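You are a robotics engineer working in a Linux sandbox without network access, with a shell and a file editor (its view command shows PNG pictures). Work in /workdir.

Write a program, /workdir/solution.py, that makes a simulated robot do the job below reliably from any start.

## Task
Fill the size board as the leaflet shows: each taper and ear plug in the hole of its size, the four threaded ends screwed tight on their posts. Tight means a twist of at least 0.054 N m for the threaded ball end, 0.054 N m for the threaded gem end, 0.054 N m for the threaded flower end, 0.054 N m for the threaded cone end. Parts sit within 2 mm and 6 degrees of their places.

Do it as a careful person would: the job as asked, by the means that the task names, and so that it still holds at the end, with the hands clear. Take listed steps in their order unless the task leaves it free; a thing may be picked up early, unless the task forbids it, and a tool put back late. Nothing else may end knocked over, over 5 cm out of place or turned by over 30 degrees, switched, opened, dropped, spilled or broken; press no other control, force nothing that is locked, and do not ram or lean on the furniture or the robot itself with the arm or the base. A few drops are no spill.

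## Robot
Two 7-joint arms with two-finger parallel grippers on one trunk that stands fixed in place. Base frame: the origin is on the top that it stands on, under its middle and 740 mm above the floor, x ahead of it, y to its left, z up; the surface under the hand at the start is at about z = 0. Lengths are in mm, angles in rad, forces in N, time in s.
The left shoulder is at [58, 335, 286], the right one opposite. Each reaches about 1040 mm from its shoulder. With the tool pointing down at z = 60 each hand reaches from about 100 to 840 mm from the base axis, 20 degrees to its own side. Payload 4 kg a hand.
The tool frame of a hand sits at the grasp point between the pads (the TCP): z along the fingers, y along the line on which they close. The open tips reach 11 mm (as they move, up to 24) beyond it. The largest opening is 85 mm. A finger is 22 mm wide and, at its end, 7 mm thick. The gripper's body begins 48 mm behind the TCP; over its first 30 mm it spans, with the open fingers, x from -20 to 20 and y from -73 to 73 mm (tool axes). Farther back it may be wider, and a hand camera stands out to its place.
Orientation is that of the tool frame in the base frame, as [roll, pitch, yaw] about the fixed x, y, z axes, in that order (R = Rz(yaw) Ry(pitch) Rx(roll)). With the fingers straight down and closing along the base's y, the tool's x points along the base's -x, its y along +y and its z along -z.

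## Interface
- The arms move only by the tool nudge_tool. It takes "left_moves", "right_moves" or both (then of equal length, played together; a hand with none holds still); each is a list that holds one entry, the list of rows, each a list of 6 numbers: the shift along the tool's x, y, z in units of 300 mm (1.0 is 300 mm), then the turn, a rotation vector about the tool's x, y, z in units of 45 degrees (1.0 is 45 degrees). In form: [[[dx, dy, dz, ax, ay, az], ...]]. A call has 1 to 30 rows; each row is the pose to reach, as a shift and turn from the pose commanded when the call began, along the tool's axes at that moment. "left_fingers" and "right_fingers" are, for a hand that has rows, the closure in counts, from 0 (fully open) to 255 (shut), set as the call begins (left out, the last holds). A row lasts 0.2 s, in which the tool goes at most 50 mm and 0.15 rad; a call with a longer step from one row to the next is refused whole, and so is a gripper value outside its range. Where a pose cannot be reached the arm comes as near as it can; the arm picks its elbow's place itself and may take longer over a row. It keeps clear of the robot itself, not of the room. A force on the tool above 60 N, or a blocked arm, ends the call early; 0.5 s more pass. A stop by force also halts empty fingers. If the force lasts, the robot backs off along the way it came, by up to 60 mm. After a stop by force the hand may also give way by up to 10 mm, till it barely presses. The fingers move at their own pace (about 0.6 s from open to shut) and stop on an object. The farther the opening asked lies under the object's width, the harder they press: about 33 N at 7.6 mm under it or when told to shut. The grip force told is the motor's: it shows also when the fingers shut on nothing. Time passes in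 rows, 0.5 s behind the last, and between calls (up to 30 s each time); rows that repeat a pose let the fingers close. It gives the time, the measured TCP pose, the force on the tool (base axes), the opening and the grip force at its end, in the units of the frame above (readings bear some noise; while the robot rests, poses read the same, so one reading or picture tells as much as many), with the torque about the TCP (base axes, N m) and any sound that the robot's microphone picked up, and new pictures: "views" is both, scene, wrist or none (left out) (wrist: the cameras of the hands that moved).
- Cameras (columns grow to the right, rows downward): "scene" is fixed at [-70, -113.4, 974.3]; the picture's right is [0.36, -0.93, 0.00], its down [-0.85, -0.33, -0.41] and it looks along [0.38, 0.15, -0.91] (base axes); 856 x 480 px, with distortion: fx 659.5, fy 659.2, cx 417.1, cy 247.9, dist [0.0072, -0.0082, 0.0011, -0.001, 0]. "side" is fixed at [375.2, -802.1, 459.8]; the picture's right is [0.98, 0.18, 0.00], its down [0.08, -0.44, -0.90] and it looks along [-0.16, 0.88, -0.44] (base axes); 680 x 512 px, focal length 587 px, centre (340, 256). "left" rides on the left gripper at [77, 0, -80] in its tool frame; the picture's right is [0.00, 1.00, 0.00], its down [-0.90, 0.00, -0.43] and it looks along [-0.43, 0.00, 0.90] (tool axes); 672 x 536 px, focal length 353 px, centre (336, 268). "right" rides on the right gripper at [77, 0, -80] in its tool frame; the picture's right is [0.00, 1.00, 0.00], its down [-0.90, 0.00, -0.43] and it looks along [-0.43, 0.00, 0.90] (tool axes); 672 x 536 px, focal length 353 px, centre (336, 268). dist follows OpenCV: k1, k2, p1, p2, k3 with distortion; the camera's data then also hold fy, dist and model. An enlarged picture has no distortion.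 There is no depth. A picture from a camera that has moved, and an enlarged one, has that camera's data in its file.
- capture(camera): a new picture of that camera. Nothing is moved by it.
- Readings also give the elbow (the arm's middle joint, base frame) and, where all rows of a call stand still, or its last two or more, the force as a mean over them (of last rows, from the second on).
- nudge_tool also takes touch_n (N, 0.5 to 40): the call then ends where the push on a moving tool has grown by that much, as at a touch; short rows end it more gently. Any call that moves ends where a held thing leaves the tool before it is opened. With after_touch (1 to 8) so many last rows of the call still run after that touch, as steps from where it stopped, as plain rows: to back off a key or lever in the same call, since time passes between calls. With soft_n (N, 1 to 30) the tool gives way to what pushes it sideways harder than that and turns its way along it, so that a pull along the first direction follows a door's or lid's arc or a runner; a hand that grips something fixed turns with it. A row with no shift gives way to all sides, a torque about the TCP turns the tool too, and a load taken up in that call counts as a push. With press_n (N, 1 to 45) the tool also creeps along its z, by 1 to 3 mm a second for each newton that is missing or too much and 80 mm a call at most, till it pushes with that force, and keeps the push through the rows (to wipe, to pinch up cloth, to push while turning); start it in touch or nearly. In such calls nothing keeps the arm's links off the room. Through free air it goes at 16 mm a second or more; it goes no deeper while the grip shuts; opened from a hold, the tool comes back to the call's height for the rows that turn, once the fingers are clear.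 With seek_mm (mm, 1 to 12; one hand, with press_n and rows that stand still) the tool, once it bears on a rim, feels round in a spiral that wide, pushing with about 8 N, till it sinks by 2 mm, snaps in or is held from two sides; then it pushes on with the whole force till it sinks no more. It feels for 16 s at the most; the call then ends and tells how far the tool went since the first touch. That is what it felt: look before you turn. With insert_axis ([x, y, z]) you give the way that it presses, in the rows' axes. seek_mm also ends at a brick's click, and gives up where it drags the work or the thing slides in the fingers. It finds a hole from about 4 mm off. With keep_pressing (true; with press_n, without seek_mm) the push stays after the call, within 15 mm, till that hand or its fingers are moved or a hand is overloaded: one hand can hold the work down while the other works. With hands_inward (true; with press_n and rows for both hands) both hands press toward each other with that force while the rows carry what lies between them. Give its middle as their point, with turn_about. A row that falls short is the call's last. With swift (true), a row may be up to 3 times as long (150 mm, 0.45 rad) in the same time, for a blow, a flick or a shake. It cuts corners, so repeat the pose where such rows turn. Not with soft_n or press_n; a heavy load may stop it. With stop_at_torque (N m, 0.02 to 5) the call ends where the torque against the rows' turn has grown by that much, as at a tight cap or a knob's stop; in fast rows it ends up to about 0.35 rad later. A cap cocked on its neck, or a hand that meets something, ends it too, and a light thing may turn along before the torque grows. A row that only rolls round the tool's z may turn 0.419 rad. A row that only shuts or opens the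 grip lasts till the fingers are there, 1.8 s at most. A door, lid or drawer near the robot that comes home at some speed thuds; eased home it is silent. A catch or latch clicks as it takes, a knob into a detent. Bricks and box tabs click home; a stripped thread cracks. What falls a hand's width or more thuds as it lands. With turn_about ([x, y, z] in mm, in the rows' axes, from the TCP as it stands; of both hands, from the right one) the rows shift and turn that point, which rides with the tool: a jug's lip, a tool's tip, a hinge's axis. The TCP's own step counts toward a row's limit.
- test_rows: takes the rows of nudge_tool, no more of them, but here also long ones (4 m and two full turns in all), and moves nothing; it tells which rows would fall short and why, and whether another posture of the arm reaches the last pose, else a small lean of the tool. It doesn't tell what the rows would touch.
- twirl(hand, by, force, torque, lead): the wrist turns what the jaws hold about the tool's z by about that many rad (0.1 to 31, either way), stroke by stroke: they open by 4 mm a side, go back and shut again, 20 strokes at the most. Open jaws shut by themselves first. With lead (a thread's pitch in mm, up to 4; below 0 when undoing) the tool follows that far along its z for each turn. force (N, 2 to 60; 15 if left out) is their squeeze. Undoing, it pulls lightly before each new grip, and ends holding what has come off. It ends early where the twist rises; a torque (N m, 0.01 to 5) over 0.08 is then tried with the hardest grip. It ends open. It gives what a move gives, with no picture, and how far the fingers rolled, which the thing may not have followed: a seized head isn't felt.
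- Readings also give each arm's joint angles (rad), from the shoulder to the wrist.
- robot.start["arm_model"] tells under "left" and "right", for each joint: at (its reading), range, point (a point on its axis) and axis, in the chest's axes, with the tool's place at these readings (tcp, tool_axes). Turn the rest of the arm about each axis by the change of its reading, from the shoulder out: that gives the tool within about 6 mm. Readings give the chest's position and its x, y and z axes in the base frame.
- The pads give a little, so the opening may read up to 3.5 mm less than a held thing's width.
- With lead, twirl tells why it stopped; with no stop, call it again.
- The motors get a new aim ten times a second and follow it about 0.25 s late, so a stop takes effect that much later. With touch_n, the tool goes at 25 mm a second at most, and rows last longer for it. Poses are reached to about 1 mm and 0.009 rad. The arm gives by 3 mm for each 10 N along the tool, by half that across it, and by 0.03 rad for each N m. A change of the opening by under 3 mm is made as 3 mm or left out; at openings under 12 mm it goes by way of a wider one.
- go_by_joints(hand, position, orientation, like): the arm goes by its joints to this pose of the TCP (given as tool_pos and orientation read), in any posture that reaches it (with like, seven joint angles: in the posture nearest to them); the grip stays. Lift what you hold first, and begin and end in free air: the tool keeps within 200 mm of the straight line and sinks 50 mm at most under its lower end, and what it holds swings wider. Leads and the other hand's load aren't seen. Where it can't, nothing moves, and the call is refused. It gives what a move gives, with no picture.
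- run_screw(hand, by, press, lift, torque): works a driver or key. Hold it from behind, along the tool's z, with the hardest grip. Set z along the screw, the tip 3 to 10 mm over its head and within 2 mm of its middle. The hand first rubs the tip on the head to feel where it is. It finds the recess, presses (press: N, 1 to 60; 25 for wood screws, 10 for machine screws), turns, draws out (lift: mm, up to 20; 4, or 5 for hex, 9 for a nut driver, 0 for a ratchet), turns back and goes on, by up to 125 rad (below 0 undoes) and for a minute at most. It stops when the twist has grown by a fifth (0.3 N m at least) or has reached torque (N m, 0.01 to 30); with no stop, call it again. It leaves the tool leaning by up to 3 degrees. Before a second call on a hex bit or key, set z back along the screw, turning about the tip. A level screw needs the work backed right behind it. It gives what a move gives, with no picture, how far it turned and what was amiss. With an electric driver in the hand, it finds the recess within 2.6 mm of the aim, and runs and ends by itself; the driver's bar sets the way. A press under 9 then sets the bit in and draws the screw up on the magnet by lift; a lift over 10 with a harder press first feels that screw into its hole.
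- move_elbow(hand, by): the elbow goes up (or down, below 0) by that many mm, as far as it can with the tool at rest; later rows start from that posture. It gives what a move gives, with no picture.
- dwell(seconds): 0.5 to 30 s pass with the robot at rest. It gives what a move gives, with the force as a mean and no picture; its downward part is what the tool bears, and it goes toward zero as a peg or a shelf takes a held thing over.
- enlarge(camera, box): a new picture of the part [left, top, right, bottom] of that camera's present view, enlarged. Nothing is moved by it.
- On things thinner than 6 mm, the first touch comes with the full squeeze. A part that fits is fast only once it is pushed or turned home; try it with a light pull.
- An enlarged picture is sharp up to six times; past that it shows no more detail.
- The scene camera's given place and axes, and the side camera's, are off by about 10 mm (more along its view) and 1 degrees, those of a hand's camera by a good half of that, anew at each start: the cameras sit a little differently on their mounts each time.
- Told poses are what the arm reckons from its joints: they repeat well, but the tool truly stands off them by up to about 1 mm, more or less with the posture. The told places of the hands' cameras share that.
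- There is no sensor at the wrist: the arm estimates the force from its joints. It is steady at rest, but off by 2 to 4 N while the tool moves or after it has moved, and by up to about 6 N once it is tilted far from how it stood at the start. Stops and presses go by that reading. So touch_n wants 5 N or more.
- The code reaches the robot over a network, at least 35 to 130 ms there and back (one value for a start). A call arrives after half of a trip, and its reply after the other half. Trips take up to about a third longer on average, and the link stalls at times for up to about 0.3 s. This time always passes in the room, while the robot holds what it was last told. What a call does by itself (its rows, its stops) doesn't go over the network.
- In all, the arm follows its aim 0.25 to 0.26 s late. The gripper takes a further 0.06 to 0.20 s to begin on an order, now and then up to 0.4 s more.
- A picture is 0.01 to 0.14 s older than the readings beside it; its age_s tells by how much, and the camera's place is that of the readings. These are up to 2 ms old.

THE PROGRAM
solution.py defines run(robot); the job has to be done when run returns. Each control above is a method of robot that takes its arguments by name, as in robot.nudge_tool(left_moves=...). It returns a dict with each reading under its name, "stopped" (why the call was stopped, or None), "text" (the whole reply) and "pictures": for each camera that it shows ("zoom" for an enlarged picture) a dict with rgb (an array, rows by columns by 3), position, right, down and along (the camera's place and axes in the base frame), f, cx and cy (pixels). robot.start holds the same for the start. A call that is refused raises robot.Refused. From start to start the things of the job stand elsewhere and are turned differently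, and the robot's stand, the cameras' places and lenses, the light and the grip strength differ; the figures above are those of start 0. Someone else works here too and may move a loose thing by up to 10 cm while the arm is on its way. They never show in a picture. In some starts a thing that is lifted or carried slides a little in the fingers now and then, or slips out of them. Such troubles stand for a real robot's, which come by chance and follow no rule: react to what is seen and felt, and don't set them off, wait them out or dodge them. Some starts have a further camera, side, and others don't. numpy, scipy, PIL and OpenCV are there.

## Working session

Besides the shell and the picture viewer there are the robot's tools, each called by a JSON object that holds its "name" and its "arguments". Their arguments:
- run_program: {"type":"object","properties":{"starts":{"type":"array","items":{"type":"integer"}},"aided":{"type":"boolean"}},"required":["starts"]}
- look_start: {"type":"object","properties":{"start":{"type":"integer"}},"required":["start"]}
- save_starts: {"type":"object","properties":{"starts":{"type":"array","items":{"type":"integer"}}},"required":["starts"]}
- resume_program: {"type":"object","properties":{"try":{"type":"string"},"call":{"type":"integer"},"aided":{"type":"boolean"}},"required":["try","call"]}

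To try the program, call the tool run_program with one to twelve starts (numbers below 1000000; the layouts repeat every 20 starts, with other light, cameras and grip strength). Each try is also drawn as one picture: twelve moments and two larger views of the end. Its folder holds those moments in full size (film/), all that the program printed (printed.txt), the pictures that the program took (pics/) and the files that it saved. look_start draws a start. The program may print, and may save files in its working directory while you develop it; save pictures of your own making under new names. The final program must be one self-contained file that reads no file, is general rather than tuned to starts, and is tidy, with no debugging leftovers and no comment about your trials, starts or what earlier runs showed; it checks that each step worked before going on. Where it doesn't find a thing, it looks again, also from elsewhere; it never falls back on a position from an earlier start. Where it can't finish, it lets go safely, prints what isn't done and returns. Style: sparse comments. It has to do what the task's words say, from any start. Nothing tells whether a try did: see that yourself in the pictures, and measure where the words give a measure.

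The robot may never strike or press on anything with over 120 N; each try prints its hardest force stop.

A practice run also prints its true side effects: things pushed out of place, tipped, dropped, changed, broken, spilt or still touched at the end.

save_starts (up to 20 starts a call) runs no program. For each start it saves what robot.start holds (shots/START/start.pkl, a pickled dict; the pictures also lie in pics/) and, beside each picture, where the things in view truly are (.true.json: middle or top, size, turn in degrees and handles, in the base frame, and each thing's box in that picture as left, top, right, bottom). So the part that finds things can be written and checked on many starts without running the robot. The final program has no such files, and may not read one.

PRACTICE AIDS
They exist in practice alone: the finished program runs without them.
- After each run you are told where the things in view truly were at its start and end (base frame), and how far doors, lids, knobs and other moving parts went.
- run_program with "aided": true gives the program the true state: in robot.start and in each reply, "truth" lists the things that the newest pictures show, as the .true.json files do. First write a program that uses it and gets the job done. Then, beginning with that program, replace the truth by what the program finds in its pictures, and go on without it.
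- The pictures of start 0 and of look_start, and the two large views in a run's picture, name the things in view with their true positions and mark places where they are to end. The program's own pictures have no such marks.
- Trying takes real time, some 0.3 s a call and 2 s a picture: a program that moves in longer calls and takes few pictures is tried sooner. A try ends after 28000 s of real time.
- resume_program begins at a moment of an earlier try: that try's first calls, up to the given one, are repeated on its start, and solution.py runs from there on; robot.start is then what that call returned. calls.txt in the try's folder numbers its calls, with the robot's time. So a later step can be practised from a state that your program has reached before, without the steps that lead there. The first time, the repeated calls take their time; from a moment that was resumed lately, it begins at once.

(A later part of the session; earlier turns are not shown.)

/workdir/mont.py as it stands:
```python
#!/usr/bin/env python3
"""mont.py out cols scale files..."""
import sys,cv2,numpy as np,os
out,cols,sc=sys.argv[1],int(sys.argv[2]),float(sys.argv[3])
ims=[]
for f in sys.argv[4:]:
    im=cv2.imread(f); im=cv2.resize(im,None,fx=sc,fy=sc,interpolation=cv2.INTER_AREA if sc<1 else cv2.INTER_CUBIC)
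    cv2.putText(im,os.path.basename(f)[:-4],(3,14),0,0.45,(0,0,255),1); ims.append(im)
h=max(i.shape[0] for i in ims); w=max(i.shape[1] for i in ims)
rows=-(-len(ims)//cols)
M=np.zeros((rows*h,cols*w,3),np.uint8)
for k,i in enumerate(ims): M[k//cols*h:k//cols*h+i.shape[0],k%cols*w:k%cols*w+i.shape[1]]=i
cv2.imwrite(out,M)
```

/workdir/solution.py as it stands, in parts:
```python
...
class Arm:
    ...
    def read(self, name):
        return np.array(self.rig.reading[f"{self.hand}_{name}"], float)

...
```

View /workdir/tmp/o.png

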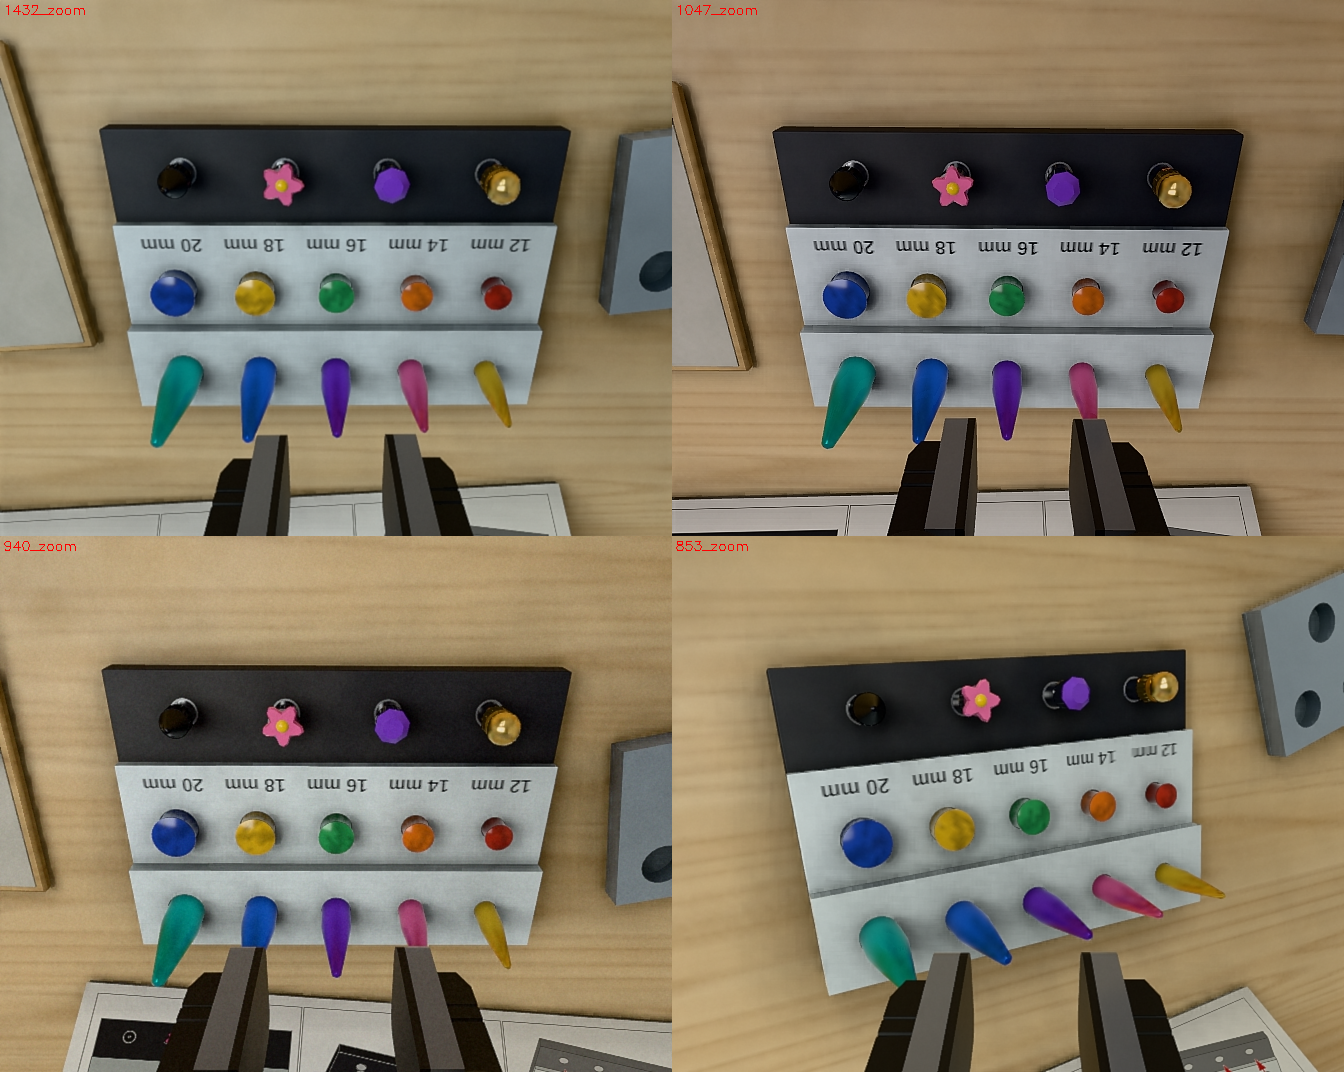

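{"name": "run_program", "arguments": {"starts": [7016,7037,7058,7079,7106,7121,7143,7165]}}

```text
start 7016: the program ran to its end; ended at 1785 s after 776 calls; force stops 0; side effects: none; picture: runs/036_start7016/film.png
truly, at the start (base frame, mm): stretching taper middle [284.0, 354.0, 37.0], turned -77.0 degrees; stone ear plug middle [133.0, -8.0, 10.0], turned -134.0 degrees; stretching taper middle [326.0, 386.0, 38.0], turned -77.0 degrees; stone ear plug middle [269.0, -139.0, 19.0], turned 89.0 degrees; stretching taper middle [294.0, 310.0, 40.0], turned -77.0 degrees; stone ear plug middle [196.0, -251.0, 10.0], turned -7.0 degrees; stretching taper middle [346.0, 299.0, 41.0], turned -77.0 degrees; stone ear plug middle [123.0, 30.0, 10.0], turned 82.0 degrees; stretching taper middle [155.0, 266.0, 39.0], turned 58.0 degrees; stone ear plug middle [427.0, -224.0, 10.0], turned -140.0 degrees; threaded ball end middle [45.0, -219.0, 7.0], turned 87.0 degrees; threaded gem end middle [420.0, -98.0, 8.0], turned -87.0 degrees; threaded flower end middle [205.0, -80.0, 16.0], turned 12.0 degrees; threaded cone end middle [128.0, 214.0, 6.0], turned -174.0 degrees; pompom keyring middle [599.0, -210.0, 309.0], turned -94.0 degrees; leaflet middle [541.0, 163.0, 133.0], turned -92.0 degrees
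truly, at the end (base frame, mm): stretching taper middle [306.0, 204.0, 47.0], turned 138.0 degrees; stone ear plug middle [259.0, 204.0, 24.0], turned -109.0 degrees; stretching taper middle [305.0, 162.0, 48.0], turned -148.0 degrees; stone ear plug middle [259.0, 162.0, 24.0], turned -162.0 degrees; stretching taper middle [306.0, 120.0, 50.0], turned -119.0 degrees; stone ear plug middle [259.0, 120.0, 24.0], turned 120.0 degrees; stretching taper middle [306.0, 78.0, 51.0], turned -111.0 degrees; stone ear plug middle [259.0, 78.0, 24.0], turned -129.0 degrees; stretching taper middle [306.0, 36.0, 53.0], turned 41.0 degrees; stone ear plug middle [259.0, 36.0, 24.0], turned -41.0 degrees; threaded ball end middle [200.0, 195.0, 37.0], turned 135.0 degrees; threaded gem end middle [200.0, 145.0, 34.0], turned -25.0 degrees; threaded flower end middle [199.0, 96.0, 33.0], turned 27.0 degrees; threaded cone end middle [199.0, 45.0, 37.0], turned 66.0 degrees; suede tassel middle [599.0, 540.0, 305.0], turned -91.0 degrees; suede tassel middle [599.0, 450.0, 305.0], turned -86.0 degrees

start 7037: the program ran to its end; ended at 1905 s after 838 calls; force stops 0; side effects: none; picture: runs/036_start7037/film.png
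truly, at the start (base frame, mm): stretching taper middle [295.0, 163.0, 37.0], turned -103.0 degrees; stone ear plug middle [175.0, -75.0, 10.0], turned 160.0 degrees; stretching taper middle [346.0, 175.0, 38.0], turned -103.0 degrees; stone ear plug middle [90.0, -149.0, 10.0], turned 142.0 degrees; stretching taper middle [285.0, 119.0, 40.0], turned -103.0 degrees; stone ear plug middle [462.0, -304.0, 10.0], turned -36.0 degrees; stretching taper middle [327.0, 87.0, 41.0], turned -103.0 degrees; stone ear plug middle [446.0, -148.0, 10.0], turned -116.0 degrees; stretching taper middle [177.0, 183.0, 39.0], turned 114.0 degrees; stone ear plug middle [308.0, -446.0, 10.0], turned -98.0 degrees; threaded ball end middle [169.0, -366.0, 7.0], turned -137.0 degrees; threaded gem end middle [165.0, -306.0, 8.0], turned -95.0 degrees; threaded flower end middle [364.0, -337.0, 16.0], turned -46.0 degrees; threaded cone end middle [360.0, -279.0, 16.0], turned 74.0 degrees; leaflet middle [588.0, -29.0, 133.0], turned -92.0 degrees; suede tassel middle [649.0, 250.0, 305.0], turned -86.0 degrees
truly, at the end (base frame, mm): stretching taper middle [356.0, 3.0, 47.0], turned -145.0 degrees; stone ear plug middle [309.0, 3.0, 24.0], turned -164.0 degrees; stretching taper middle [356.0, -39.0, 48.0], turned -141.0 degrees; stone ear plug middle [309.0, -39.0, 24.0], turned -177.0 degrees; stretching taper middle [356.0, -81.0, 50.0], turned -152.0 degrees; stone ear plug middle [309.0, -80.0, 24.0], turned -51.0 degrees; stretching taper middle [356.0, -123.0, 51.0], turned -164.0 degrees; stone ear plug middle [309.0, -122.0, 24.0], turned 103.0 degrees; stretching taper middle [356.0, -164.0, 53.0], turned 177.0 degrees; stone ear plug middle [309.0, -164.0,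 24.0], turned 110.0 degrees; threaded ball end middle [250.0, -6.0, 37.0], turned -32.0 degrees; threaded gem end middle [250.0, -56.0, 34.0], turned 175.0 degrees; threaded flower end middle [250.0, -105.0, 33.0], turned 0.0 degrees; threaded cone end middle [250.0, -156.0, 37.0], turned -97.0 degrees; pompom keyring middle [649.0, -500.0, 309.0], turned -89.0 degrees; suede tassel middle [649.0, 340.0, 305.0], turned -91.0 degrees
Setback with the threaded gem end: stopped in row 4 (left hand): the held thing left the tool; the commanded pose is now the measured one.

start 7058: the program ran to its end; ended at 2093 s after 869 calls; force stops 0; side effects: none; picture: runs/036_start7058/film.png
truly, at the start (base frame, mm): stretching taper middle [282.0, 369.0, 37.0], turned -86.0 degrees; stone ear plug middle [410.0, -166.0, 10.0], turned -170.0 degrees; stretching taper middle [328.0, 395.0, 38.0], turned -86.0 degrees; stone ear plug middle [155.0, 52.0, 10.0], turned 39.0 degrees; stretching taper middle [285.0, 324.0, 40.0], turned -86.0 degrees; stone ear plug middle [422.0, -89.0, 10.0], turned -113.0 degrees; stretching taper middle [334.0, 305.0, 41.0], turned -86.0 degrees; stone ear plug middle [131.0, -218.0, 10.0], turned 153.0 degrees; stretching taper middle [137.0, 293.0, 39.0], turned -102.0 degrees; stone ear plug middle [98.0, 49.0, 10.0], turned 166.0 degrees; threaded ball end middle [352.0, -290.0, 7.0], turned -179.0 degrees; threaded gem end middle [288.0, -278.0, 8.0], turned 60.0 degrees; threaded flower end middle [215.0, -285.0, 7.0], turned 90.0 degrees; threaded cone end middle [404.0, -263.0, 6.0], turned -85.0 degrees; suede tassel middle [649.0, 400.0, 305.0], turned -86.0 degrees; suede tassel middle [649.0,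 490.0, 305.0], turned -91.0 degrees
truly, at the end (base frame, mm): stretching taper middle [356.0, 154.0, 47.0], turned -179.0 degrees; stone ear plug middle [309.0, 154.0, 24.0], turned -127.0 degrees; stretching taper middle [356.0, 112.0, 48.0], turned -97.0 degrees; stone ear plug middle [309.0, 112.0, 24.0], turned -41.0 degrees; stretching taper middle [356.0, 70.0, 50.0], turned -127.0 degrees; stone ear plug middle [309.0, 70.0, 24.0], turned -127.0 degrees; stretching taper middle [356.0, 28.0, 51.0], turned -125.0 degrees; stone ear plug middle [309.0, 28.0, 24.0], turned -72.0 degrees; stretching taper middle [356.0, -14.0, 53.0], turned -142.0 degrees; stone ear plug middle [308.0, -14.0, 24.0], turned -7.0 degrees; threaded ball end middle [250.0, 145.0, 37.0], turned -40.0 degrees; threaded gem end middle [250.0, 95.0, 34.0], turned 64.0 degrees; threaded flower end middle [249.0, 45.0, 33.0], turned 119.0 degrees; threaded cone end middle [250.0, -5.0, 37.0], turned 141.0 degrees; pompom keyring middle [649.0, -440.0, 309.0], turned -84.0 degrees; suede tassel middle [649.0, 490.0, 305.0], turned -91.0 degrees
Setback with the 16 mm ear plug: the 16 mm ear plug isn't where it was.
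Setback with the 16 mm ear plug: it was elsewhere.

start 7079: the program ran to its end; ended at 1602 s after 695 calls; force stops 0; side effects: none; picture: runs/036_start7079/film.png
truly, at the start (base frame, mm): stretching taper middle [345.0, 247.0, 37.0], turned -121.0 degrees; stone ear plug middle [414.0, -149.0, 10.0], turned -81.0 degrees; stretching taper middle [398.0, 241.0, 38.0], turned -121.0 degrees; stone ear plug middle [90.0, -47.0, 10.0], turned -76.0 degrees; stretching taper middle [322.0, 208.0, 40.0], turned -121.0 degrees; stone ear plug middle [191.0, -58.0, 10.0], turned 155.0 degrees; stretching taper middle [351.0, 164.0, 41.0], turned -121.0 degrees; stone ear plug middle [146.0, -197.0, 10.0], turned 52.0 degrees; stretching taper middle [127.0, 26.0, 39.0], turned -54.0 degrees; stone ear plug middle [454.0, -264.0, 10.0], turned 14.0 degrees; threaded ball end middle [463.0, -94.0, 7.0], turned 51.0 degrees; threaded gem end middle [463.0, -20.0, 8.0], turned 174.0 degrees; threaded flower end middle [257.0, -310.0, 16.0], turned -98.0 degrees; threaded cone end middle [142.0, -249.0, 6.0], turned -80.0 degrees; pompom keyring middle [649.0, -360.0, 309.0], turned -94.0 degrees; pompom keyring middle [649.0, -450.0, 309.0], turned -89.0 degrees
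truly, at the end (base frame, mm): stretching taper middle [356.0, 54.0, 47.0], turned 139.0 degrees; stone ear plug middle [309.0, 54.0, 24.0], turned 65.0 degrees; stretching taper middle [356.0, 12.0, 48.0], turned -109.0 degrees; stone ear plug middle [309.0, 12.0, 24.0], turned 115.0 degrees; stretching taper middle [356.0, -30.0, 50.0], turned -144.0 degrees; stone ear plug middle [309.0, -30.0, 24.0], turned -63.0 degrees; stretching taper middle [356.0, -72.0, 51.0], turned 172.0 degrees; stone ear plug middle [309.0, -72.0, 24.0], turned -128.0 degrees; stretching taper middle [356.0, -114.0, 53.0], turned -93.0 degrees; stone ear plug middle [309.0, -114.0, 24.0], turned 105.0 degrees; threaded ball end middle [250.0, 45.0, 37.0], turned 147.0 degrees; threaded gem end middle [250.0, -5.0, 34.0], turned 141.0 degrees; threaded flower end middle [251.0, -55.0, 33.0], turned -80.0 degrees; threaded cone end middle [250.0, -105.0, 37.0], turned -111.0 degrees; pompom keyring middle [649.0, -540.0, 309.0], turned -84.0 degrees; pompom keyring middle [649.0, -450.0, 309.0], turned -89.0 degrees

start 7106: the program ran to its end; ended at 2375 s after 1030 calls; force stops 0; side effects: none; picture: runs/036_start7106/film.png
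truly, at the start (base frame, mm): stretching taper middle [251.0, 157.0, 37.0], turned -107.0 degrees; stone ear plug middle [119.0, -266.0, 10.0], turned 158.0 degrees; stretching taper middle [303.0, 164.0, 38.0], turned -107.0 degrees; stone ear plug middle [124.0, -200.0, 10.0], turned 103.0 degrees; stretching taper middle [237.0, 114.0, 40.0], turned -107.0 degrees; stone ear plug middle [30.0, -412.0, 10.0], turned 2.0 degrees; stretching taper middle [276.0, 78.0, 41.0], turned -107.0 degrees; stone ear plug middle [416.0, -465.0, 10.0], turned -69.0 degrees; stretching taper middle [175.0, 32.0, 39.0], turned 2.0 degrees; stone ear plug middle [389.0, 51.0, 10.0], turned 110.0 degrees; threaded ball end middle [307.0, -475.0, 7.0], turned 57.0 degrees; threaded gem end middle [181.0, -375.0, 8.0], turned -58.0 degrees; threaded flower end middle [503.0, -397.0, 7.0], turned 180.0 degrees; threaded cone end middle [109.0, -497.0, 6.0], turned -56.0 degrees; suede tassel middle [649.0, 200.0, 305.0], turned -86.0 degrees; suede tassel middle [649.0, 290.0, 305.0], turned -91.0 degrees
truly, at the end (base frame, mm): stretching taper middle [356.0, -47.0, 47.0], turned -61.0 degrees; stone ear plug middle [309.0, -47.0, 24.0], turned 125.0 degrees; stretching taper middle [355.0, -89.0, 48.0], turned -146.0 degrees; stone ear plug middle [308.0, -88.0, 24.0], turned 141.0 degrees; stretching taper middle [356.0, -131.0, 50.0], turned -132.0 degrees; stone ear plug middle [309.0, -131.0, 24.0], turned -152.0 degrees; stretching taper middle [356.0, -173.0, 51.0], turned -104.0 degrees; stone ear plug middle [309.0, -172.0, 24.0], turned -17.0 degrees; stretching taper middle [355.0, -214.0, 53.0], turned -35.0 degrees; stone ear plug middle [308.0, -215.0, 24.0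], turned -87.0 degrees; threaded ball end middle [249.0, -56.0, 37.0], turned -11.0 degrees; threaded gem end middle [250.0, -106.0, 34.0], turned -142.0 degrees; threaded flower end middle [250.0, -156.0, 33.0], turned -97.0 degrees; threaded cone end middle [250.0, -206.0, 37.0], turned -43.0 degrees; pompom keyring middle [649.0, -460.0, 309.0], turned -94.0 degrees; pompom keyring middle [649.0, -550.0, 309.0], turned -89.0 degrees
Setback with the 12 mm ear plug: stopped (left hand): the held thing left the tool; the commanded pose is now the measured one.
Setback with the 12 mm ear plug: it was elsewhere.
Setback with the 18 mm ear plug: the 18 mm ear plug doesn't go in.

start 7121: the program ran to its end; ended at 2359 s after 1020 calls; force stops 0; side effects: none; picture: runs/036_start7121/film.png
truly, at the start (base frame, mm): stretching taper middle [371.0, 211.0, 37.0], turned -91.0 degrees; stone ear plug middle [198.0, -276.0, 7.0], turned -90.0 degrees; stretching taper middle [420.0, 232.0, 38.0], turned -91.0 degrees; stone ear plug middle [162.0, -300.0, 10.0], turned 168.0 degrees; stretching taper middle [370.0, 166.0, 40.0], turned -91.0 degrees; stone ear plug middle [131.0, -248.0, 10.0], turned -43.0 degrees; stretching taper middle [417.0, 142.0, 41.0], turned -91.0 degrees; stone ear plug middle [164.0, -171.0, 10.0], turned -82.0 degrees; stretching taper middle [230.0, 241.0, 39.0], turned -7.0 degrees; stone ear plug middle [180.0, -55.0, 10.0], turned -57.0 degrees; threaded ball end middle [395.0, -305.0, 7.0], turned 30.0 degrees; threaded gem end middle [410.0, -236.0, 8.0], turned 102.0 degrees; threaded flower end middle [146.0, -134.0, 7.0], turned -171.0 degrees; threaded cone end middle [360.0, -465.0, 6.0], turned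 176.0 degrees; suede tassel middle [649.0, 250.0, 305.0], turned -86.0 degrees; taper rack middle [395.0, 188.0, 8.0], turned -91.0 degrees
truly, at the end (base frame, mm): stretching taper middle [356.0, 4.0, 47.0], turned -27.0 degrees; stone ear plug middle [309.0, 3.0, 24.0], turned 71.0 degrees; stretching taper middle [356.0, -38.0, 48.0], turned -165.0 degrees; stone ear plug middle [309.0, -39.0, 24.0], turned 24.0 degrees; stretching taper middle [356.0, -80.0, 50.0], turned -146.0 degrees; stone ear plug middle [309.0, -81.0, 24.0], turned 107.0 degrees; stretching taper middle [356.0, -123.0, 51.0], turned -68.0 degrees; stone ear plug middle [309.0, -123.0, 24.0], turned 37.0 degrees; stretching taper middle [356.0, -164.0, 53.0], turned 76.0 degrees; stone ear plug middle [309.0, -165.0, 24.0], turned 5.0 degrees; threaded ball end middle [250.0, -6.0, 37.0], turned 49.0 degrees; threaded gem end middle [250.0, -56.0, 34.0], turned 140.0 degrees; threaded flower end middle [250.0, -107.0, 33.0], turned -166.0 degrees; threaded cone end middle [250.0, -156.0, 37.0], turned -102.0 degrees; pompom keyring middle [649.0, -500.0, 309.0], turned -89.0 degrees; pompom keyring middle [649.0, -590.0, 309.0], turned -84.0 degrees
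Setback with the 12 mm ear plug: the 12 mm ear plug isn't where it was.
Setback with the 12 mm ear plug: it was elsewhere.

start 7143: the program ran to its end; ended at 1816 s after 821 calls; force stops 0; side effects: none; picture: runs/036_start7143/film.png
truly, at the start (base frame, mm): stretching taper middle [343.0, 241.0, 37.0], turned -116.0 degrees; stone ear plug middle [257.0, -423.0, 10.0], turned 91.0 degrees; stretching taper middle [396.0, 241.0, 38.0], turned -116.0 degrees; stone ear plug middle [419.0, 38.0, 10.0], turned 10.0 degrees; stretching taper middle [323.0, 201.0, 40.0], turned -116.0 degrees; stone ear plug middle [423.0, -163.0, 10.0], turned -12.0 degrees; stretching taper middle [357.0, 160.0, 41.0], turned -116.0 degrees; stone ear plug middle [301.0, -384.0, 10.0], turned -84.0 degrees; stretching taper middle [72.0, 47.0, 39.0], turned -27.0 degrees; stone ear plug middle [455.0, -332.0, 10.0], turned 35.0 degrees; threaded ball end middle [400.0, -286.0, 7.0], turned 121.0 degrees; threaded gem end middle [147.0, -10.0, 8.0], turned 85.0 degrees; threaded flower end middle [421.0, -75.0, 7.0], turned 124.0 degrees; threaded cone end middle [191.0, -379.0, 6.0], turned 84.0 degrees; leaflet middle [579.0, -68.0, 133.0], turned -96.0 degrees; suede tassel middle [649.0, 300.0, 305.0], turned -86.0 degrees
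truly, at the end (base frame, mm): stretching taper middle [356.0, 54.0, 47.0], turned 151.0 degrees; stone ear plug middle [309.0, 54.0, 24.0], turned 157.0 degrees; stretching taper middle [356.0, 12.0, 48.0], turned -105.0 degrees; stone ear plug middle [310.0, 11.0, 24.0], turned -12.0 degrees; stretching taper middle [356.0, -30.0, 50.0], turned -131.0 degrees; stone ear plug middle [309.0, -31.0, 24.0], turned -164.0 degrees; stretching taper middle [356.0, -72.0, 51.0], turned 166.0 degrees; stone ear plug middle [309.0, -72.0, 24.0], turned 15.0 degrees; stretching taper middle [356.0, -114.0, 53.0], turned -165.0 degrees; stone ear plug middle [310.0, -114.0, 24.0], turned -86.0 degrees; threaded ball end middle [250.0, 45.0, 37.0], turned -132.0 degrees; threaded gem end middle [250.0, -5.0, 34.0], turned 37.0 degrees; threaded flower end middle [251.0, -56.0, 33.0], turned -141.0 degrees; threaded cone end middle [250.0, -105.0, 37.0], turned 85.0 degrees; pompom keyring middle [649.0, -540.0, 309.0], turned -84.0 degrees; pompom keyring middle [649.0, -450.0, 309.0], turned -89.0 degrees

start 7165: the program ran to its end; ended at 2138 s after 862 calls; force stops 0; side effects: none; picture: runs/036_start7165/film.png
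truly, at the start (base frame, mm): stretching taper middle [216.0, 345.0, 37.0], turned -53.0 degrees; stone ear plug middle [105.0, -22.0, 10.0], turned 92.0 degrees; stretching taper middle [241.0, 391.0, 38.0], turned -53.0 degrees; stone ear plug middle [410.0, -296.0, 10.0], turned 18.0 degrees; stretching taper middle [243.0, 309.0, 40.0], turned -53.0 degrees; stone ear plug middle [175.0, 55.0, 10.0], turned 33.0 degrees; stretching taper middle [295.0, 319.0, 41.0], turned -53.0 degrees; stone ear plug middle [421.0, -244.0, 10.0], turned -5.0 degrees; stretching taper middle [386.0, 303.0, 39.0], turned 70.0 degrees; stone ear plug middle [119.0, 71.0, 10.0], turned 137.0 degrees; threaded ball end middle [141.0, -126.0, 7.0], turned 33.0 degrees; threaded gem end middle [349.0, -251.0, 17.0], turned -132.0 degrees; threaded flower end middle [274.0, -360.0, 7.0], turned 55.0 degrees; threaded cone end middle [255.0, -113.0, 16.0], turned 4.0 degrees; suede tassel middle [649.0, 400.0, 305.0], turned -86.0 degrees; pompom keyring middle [649.0, -260.0, 309.0], turned -94.0 degrees
truly, at the end (base frame, mm): stretching taper middle [356.0, 154.0, 47.0], turned -70.0 degrees; stone ear plug middle [309.0, 154.0, 24.0], turned -42.0 degrees; stretching taper middle [356.0, 112.0, 48.0], turned -118.0 degrees; stone ear plug middle [309.0, 112.0, 24.0], turned 150.0 degrees; stretching taper middle [356.0, 70.0, 50.0], turned -125.0 degrees; stone ear plug middle [309.0, 70.0, 24.0], turned -176.0 degrees; stretching taper middle [356.0, 28.0, 51.0], turned -70.0 degrees; stone ear plug middle [309.0, 28.0, 24.0], turned -110.0 degrees; stretching taper middle [356.0, -14.0, 53.0], turned 41.0 degrees; stone ear plug middle [309.0, -14.0, 24.0], turned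 -50.0 degrees; threaded ball end middle [250.0, 145.0, 37.0], turned 19.0 degrees; threaded gem end middle [250.0, 95.0, 34.0], turned -94.0 degrees; threaded flower end middle [249.0, 45.0, 33.0], turned 82.0 degrees; threaded cone end middle [250.0, -5.0, 37.0], turned -82.0 degrees; pompom keyring middle [649.0, -440.0, 309.0], turned -84.0 degrees; suede tassel middle [649.0, 490.0, 305.0], turned -91.0 degrees
Setback with the 18 mm ear plug: the 18 mm ear plug isn't where it was.
Setback with the 18 mm ear plug: it was elsewhere.
```

```bash
cd /workdir
for d in runs/035_* runs/036_*; do cmp -s solution.py $d/solution.py || echo "differs: $d"; done
for k in "left the tool" "doesn't go in" "isn't where it was" "Not done" "Stopped" "Looking again" "get tight"; do echo "$k: $(cat runs/035_*/printed.txt runs/036_*/printed.txt | grep -c "$k") in $(grep -l "$k" runs/035_*/printed.txt runs/036_*/printed.txt | wc -l) tries"; done
grep -n "print(\|open(\|#D\|dump\|truth" solution.py | cut -c1-130
python3 - <<'E'
import ast,re
t=open('solution.py').read(); m=ast.parse(t)
names={n.name for n in ast.walk(m) if isinstance(n,(ast.FunctionDef,ast.ClassDef))}|{a.asname or a.name for n in ast.walk(m) if isinstance(n,(ast.Import,ast.ImportFrom)) for a in n.names}|{x.id for n in m.body if isinstance(n,ast.Assign) for x in ast.walk(n.targets[0]) if isinstance(x,ast.Name)}
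print('unused:',[n for n in names if len(re.findall(r'\b'+n+r'\b',t))<2 and not n.startswith('__')])
E
python3 mont.py tmp/o.png 4 0.55 $(for s in 7016 7037 7058 7079 7106 7121 7143 7165; do ls runs/036_start$s/pics/*_zoom.png | sort -t/ -k4 -n | tail -1; done)
```

```text
left the tool: 6 in 3 tries
doesn't go in: 2 in 2 tries
isn't where it was: 8 in 7 tries
Not done: 0 in 0 tries
Stopped: 0 in 0 tries
Looking again: 0 in 0 tries
get tight: 0 in 0 tries
1954:                    print(f"Looking again: {error}.")
1967:                print(f"Setback with the {part.name}: {error}.")
1997:        print(f"Stopped: {error}.")
2002:        print(f"Not done: the {part.name} ({reasons.get(part) or 'not seen at its place'}).")
unused: []
```

View /workdir/tmp/o.png

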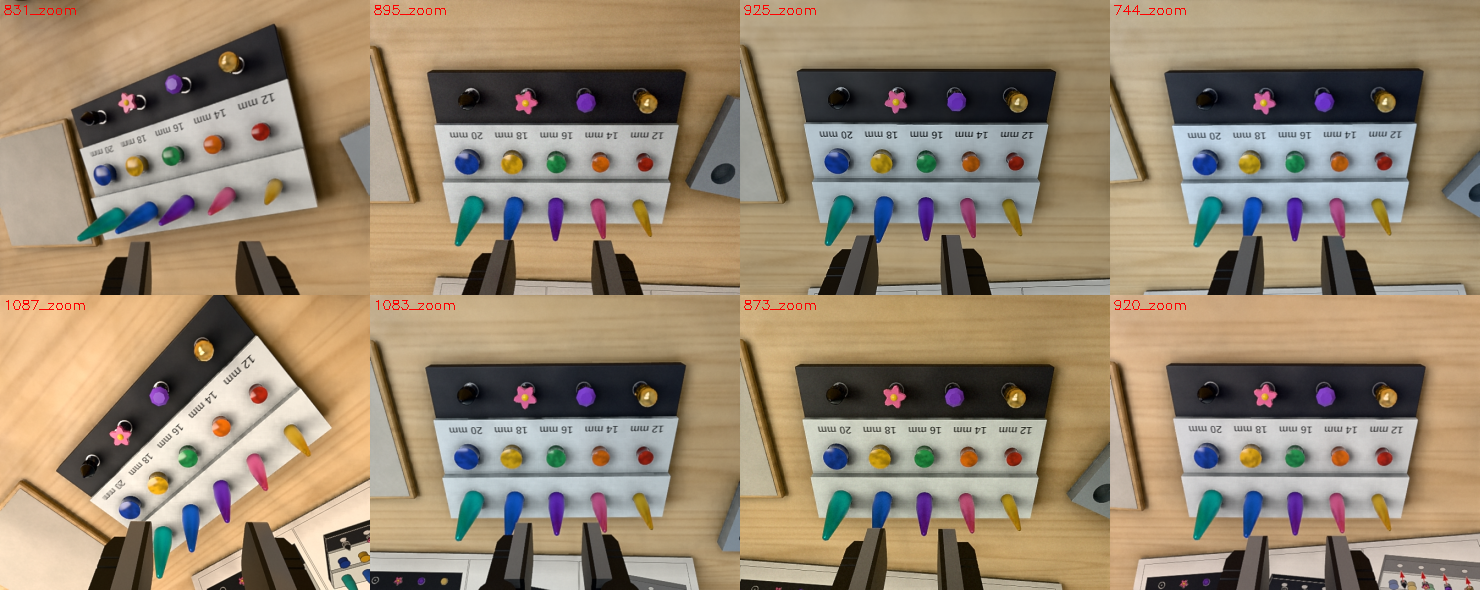

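```bash
cd /workdir && cmp solution.py bak/solution_035.py && echo identical && python3 -c "import ast;ast.parse(open('solution.py').read());print('parses')" && wc -l solution.py && grep -nE "open\(|imwrite|imread|pickle|truth|np\.load|np\.save" solution.py | head
```

```text
identical
parses
2002 solution.py
```

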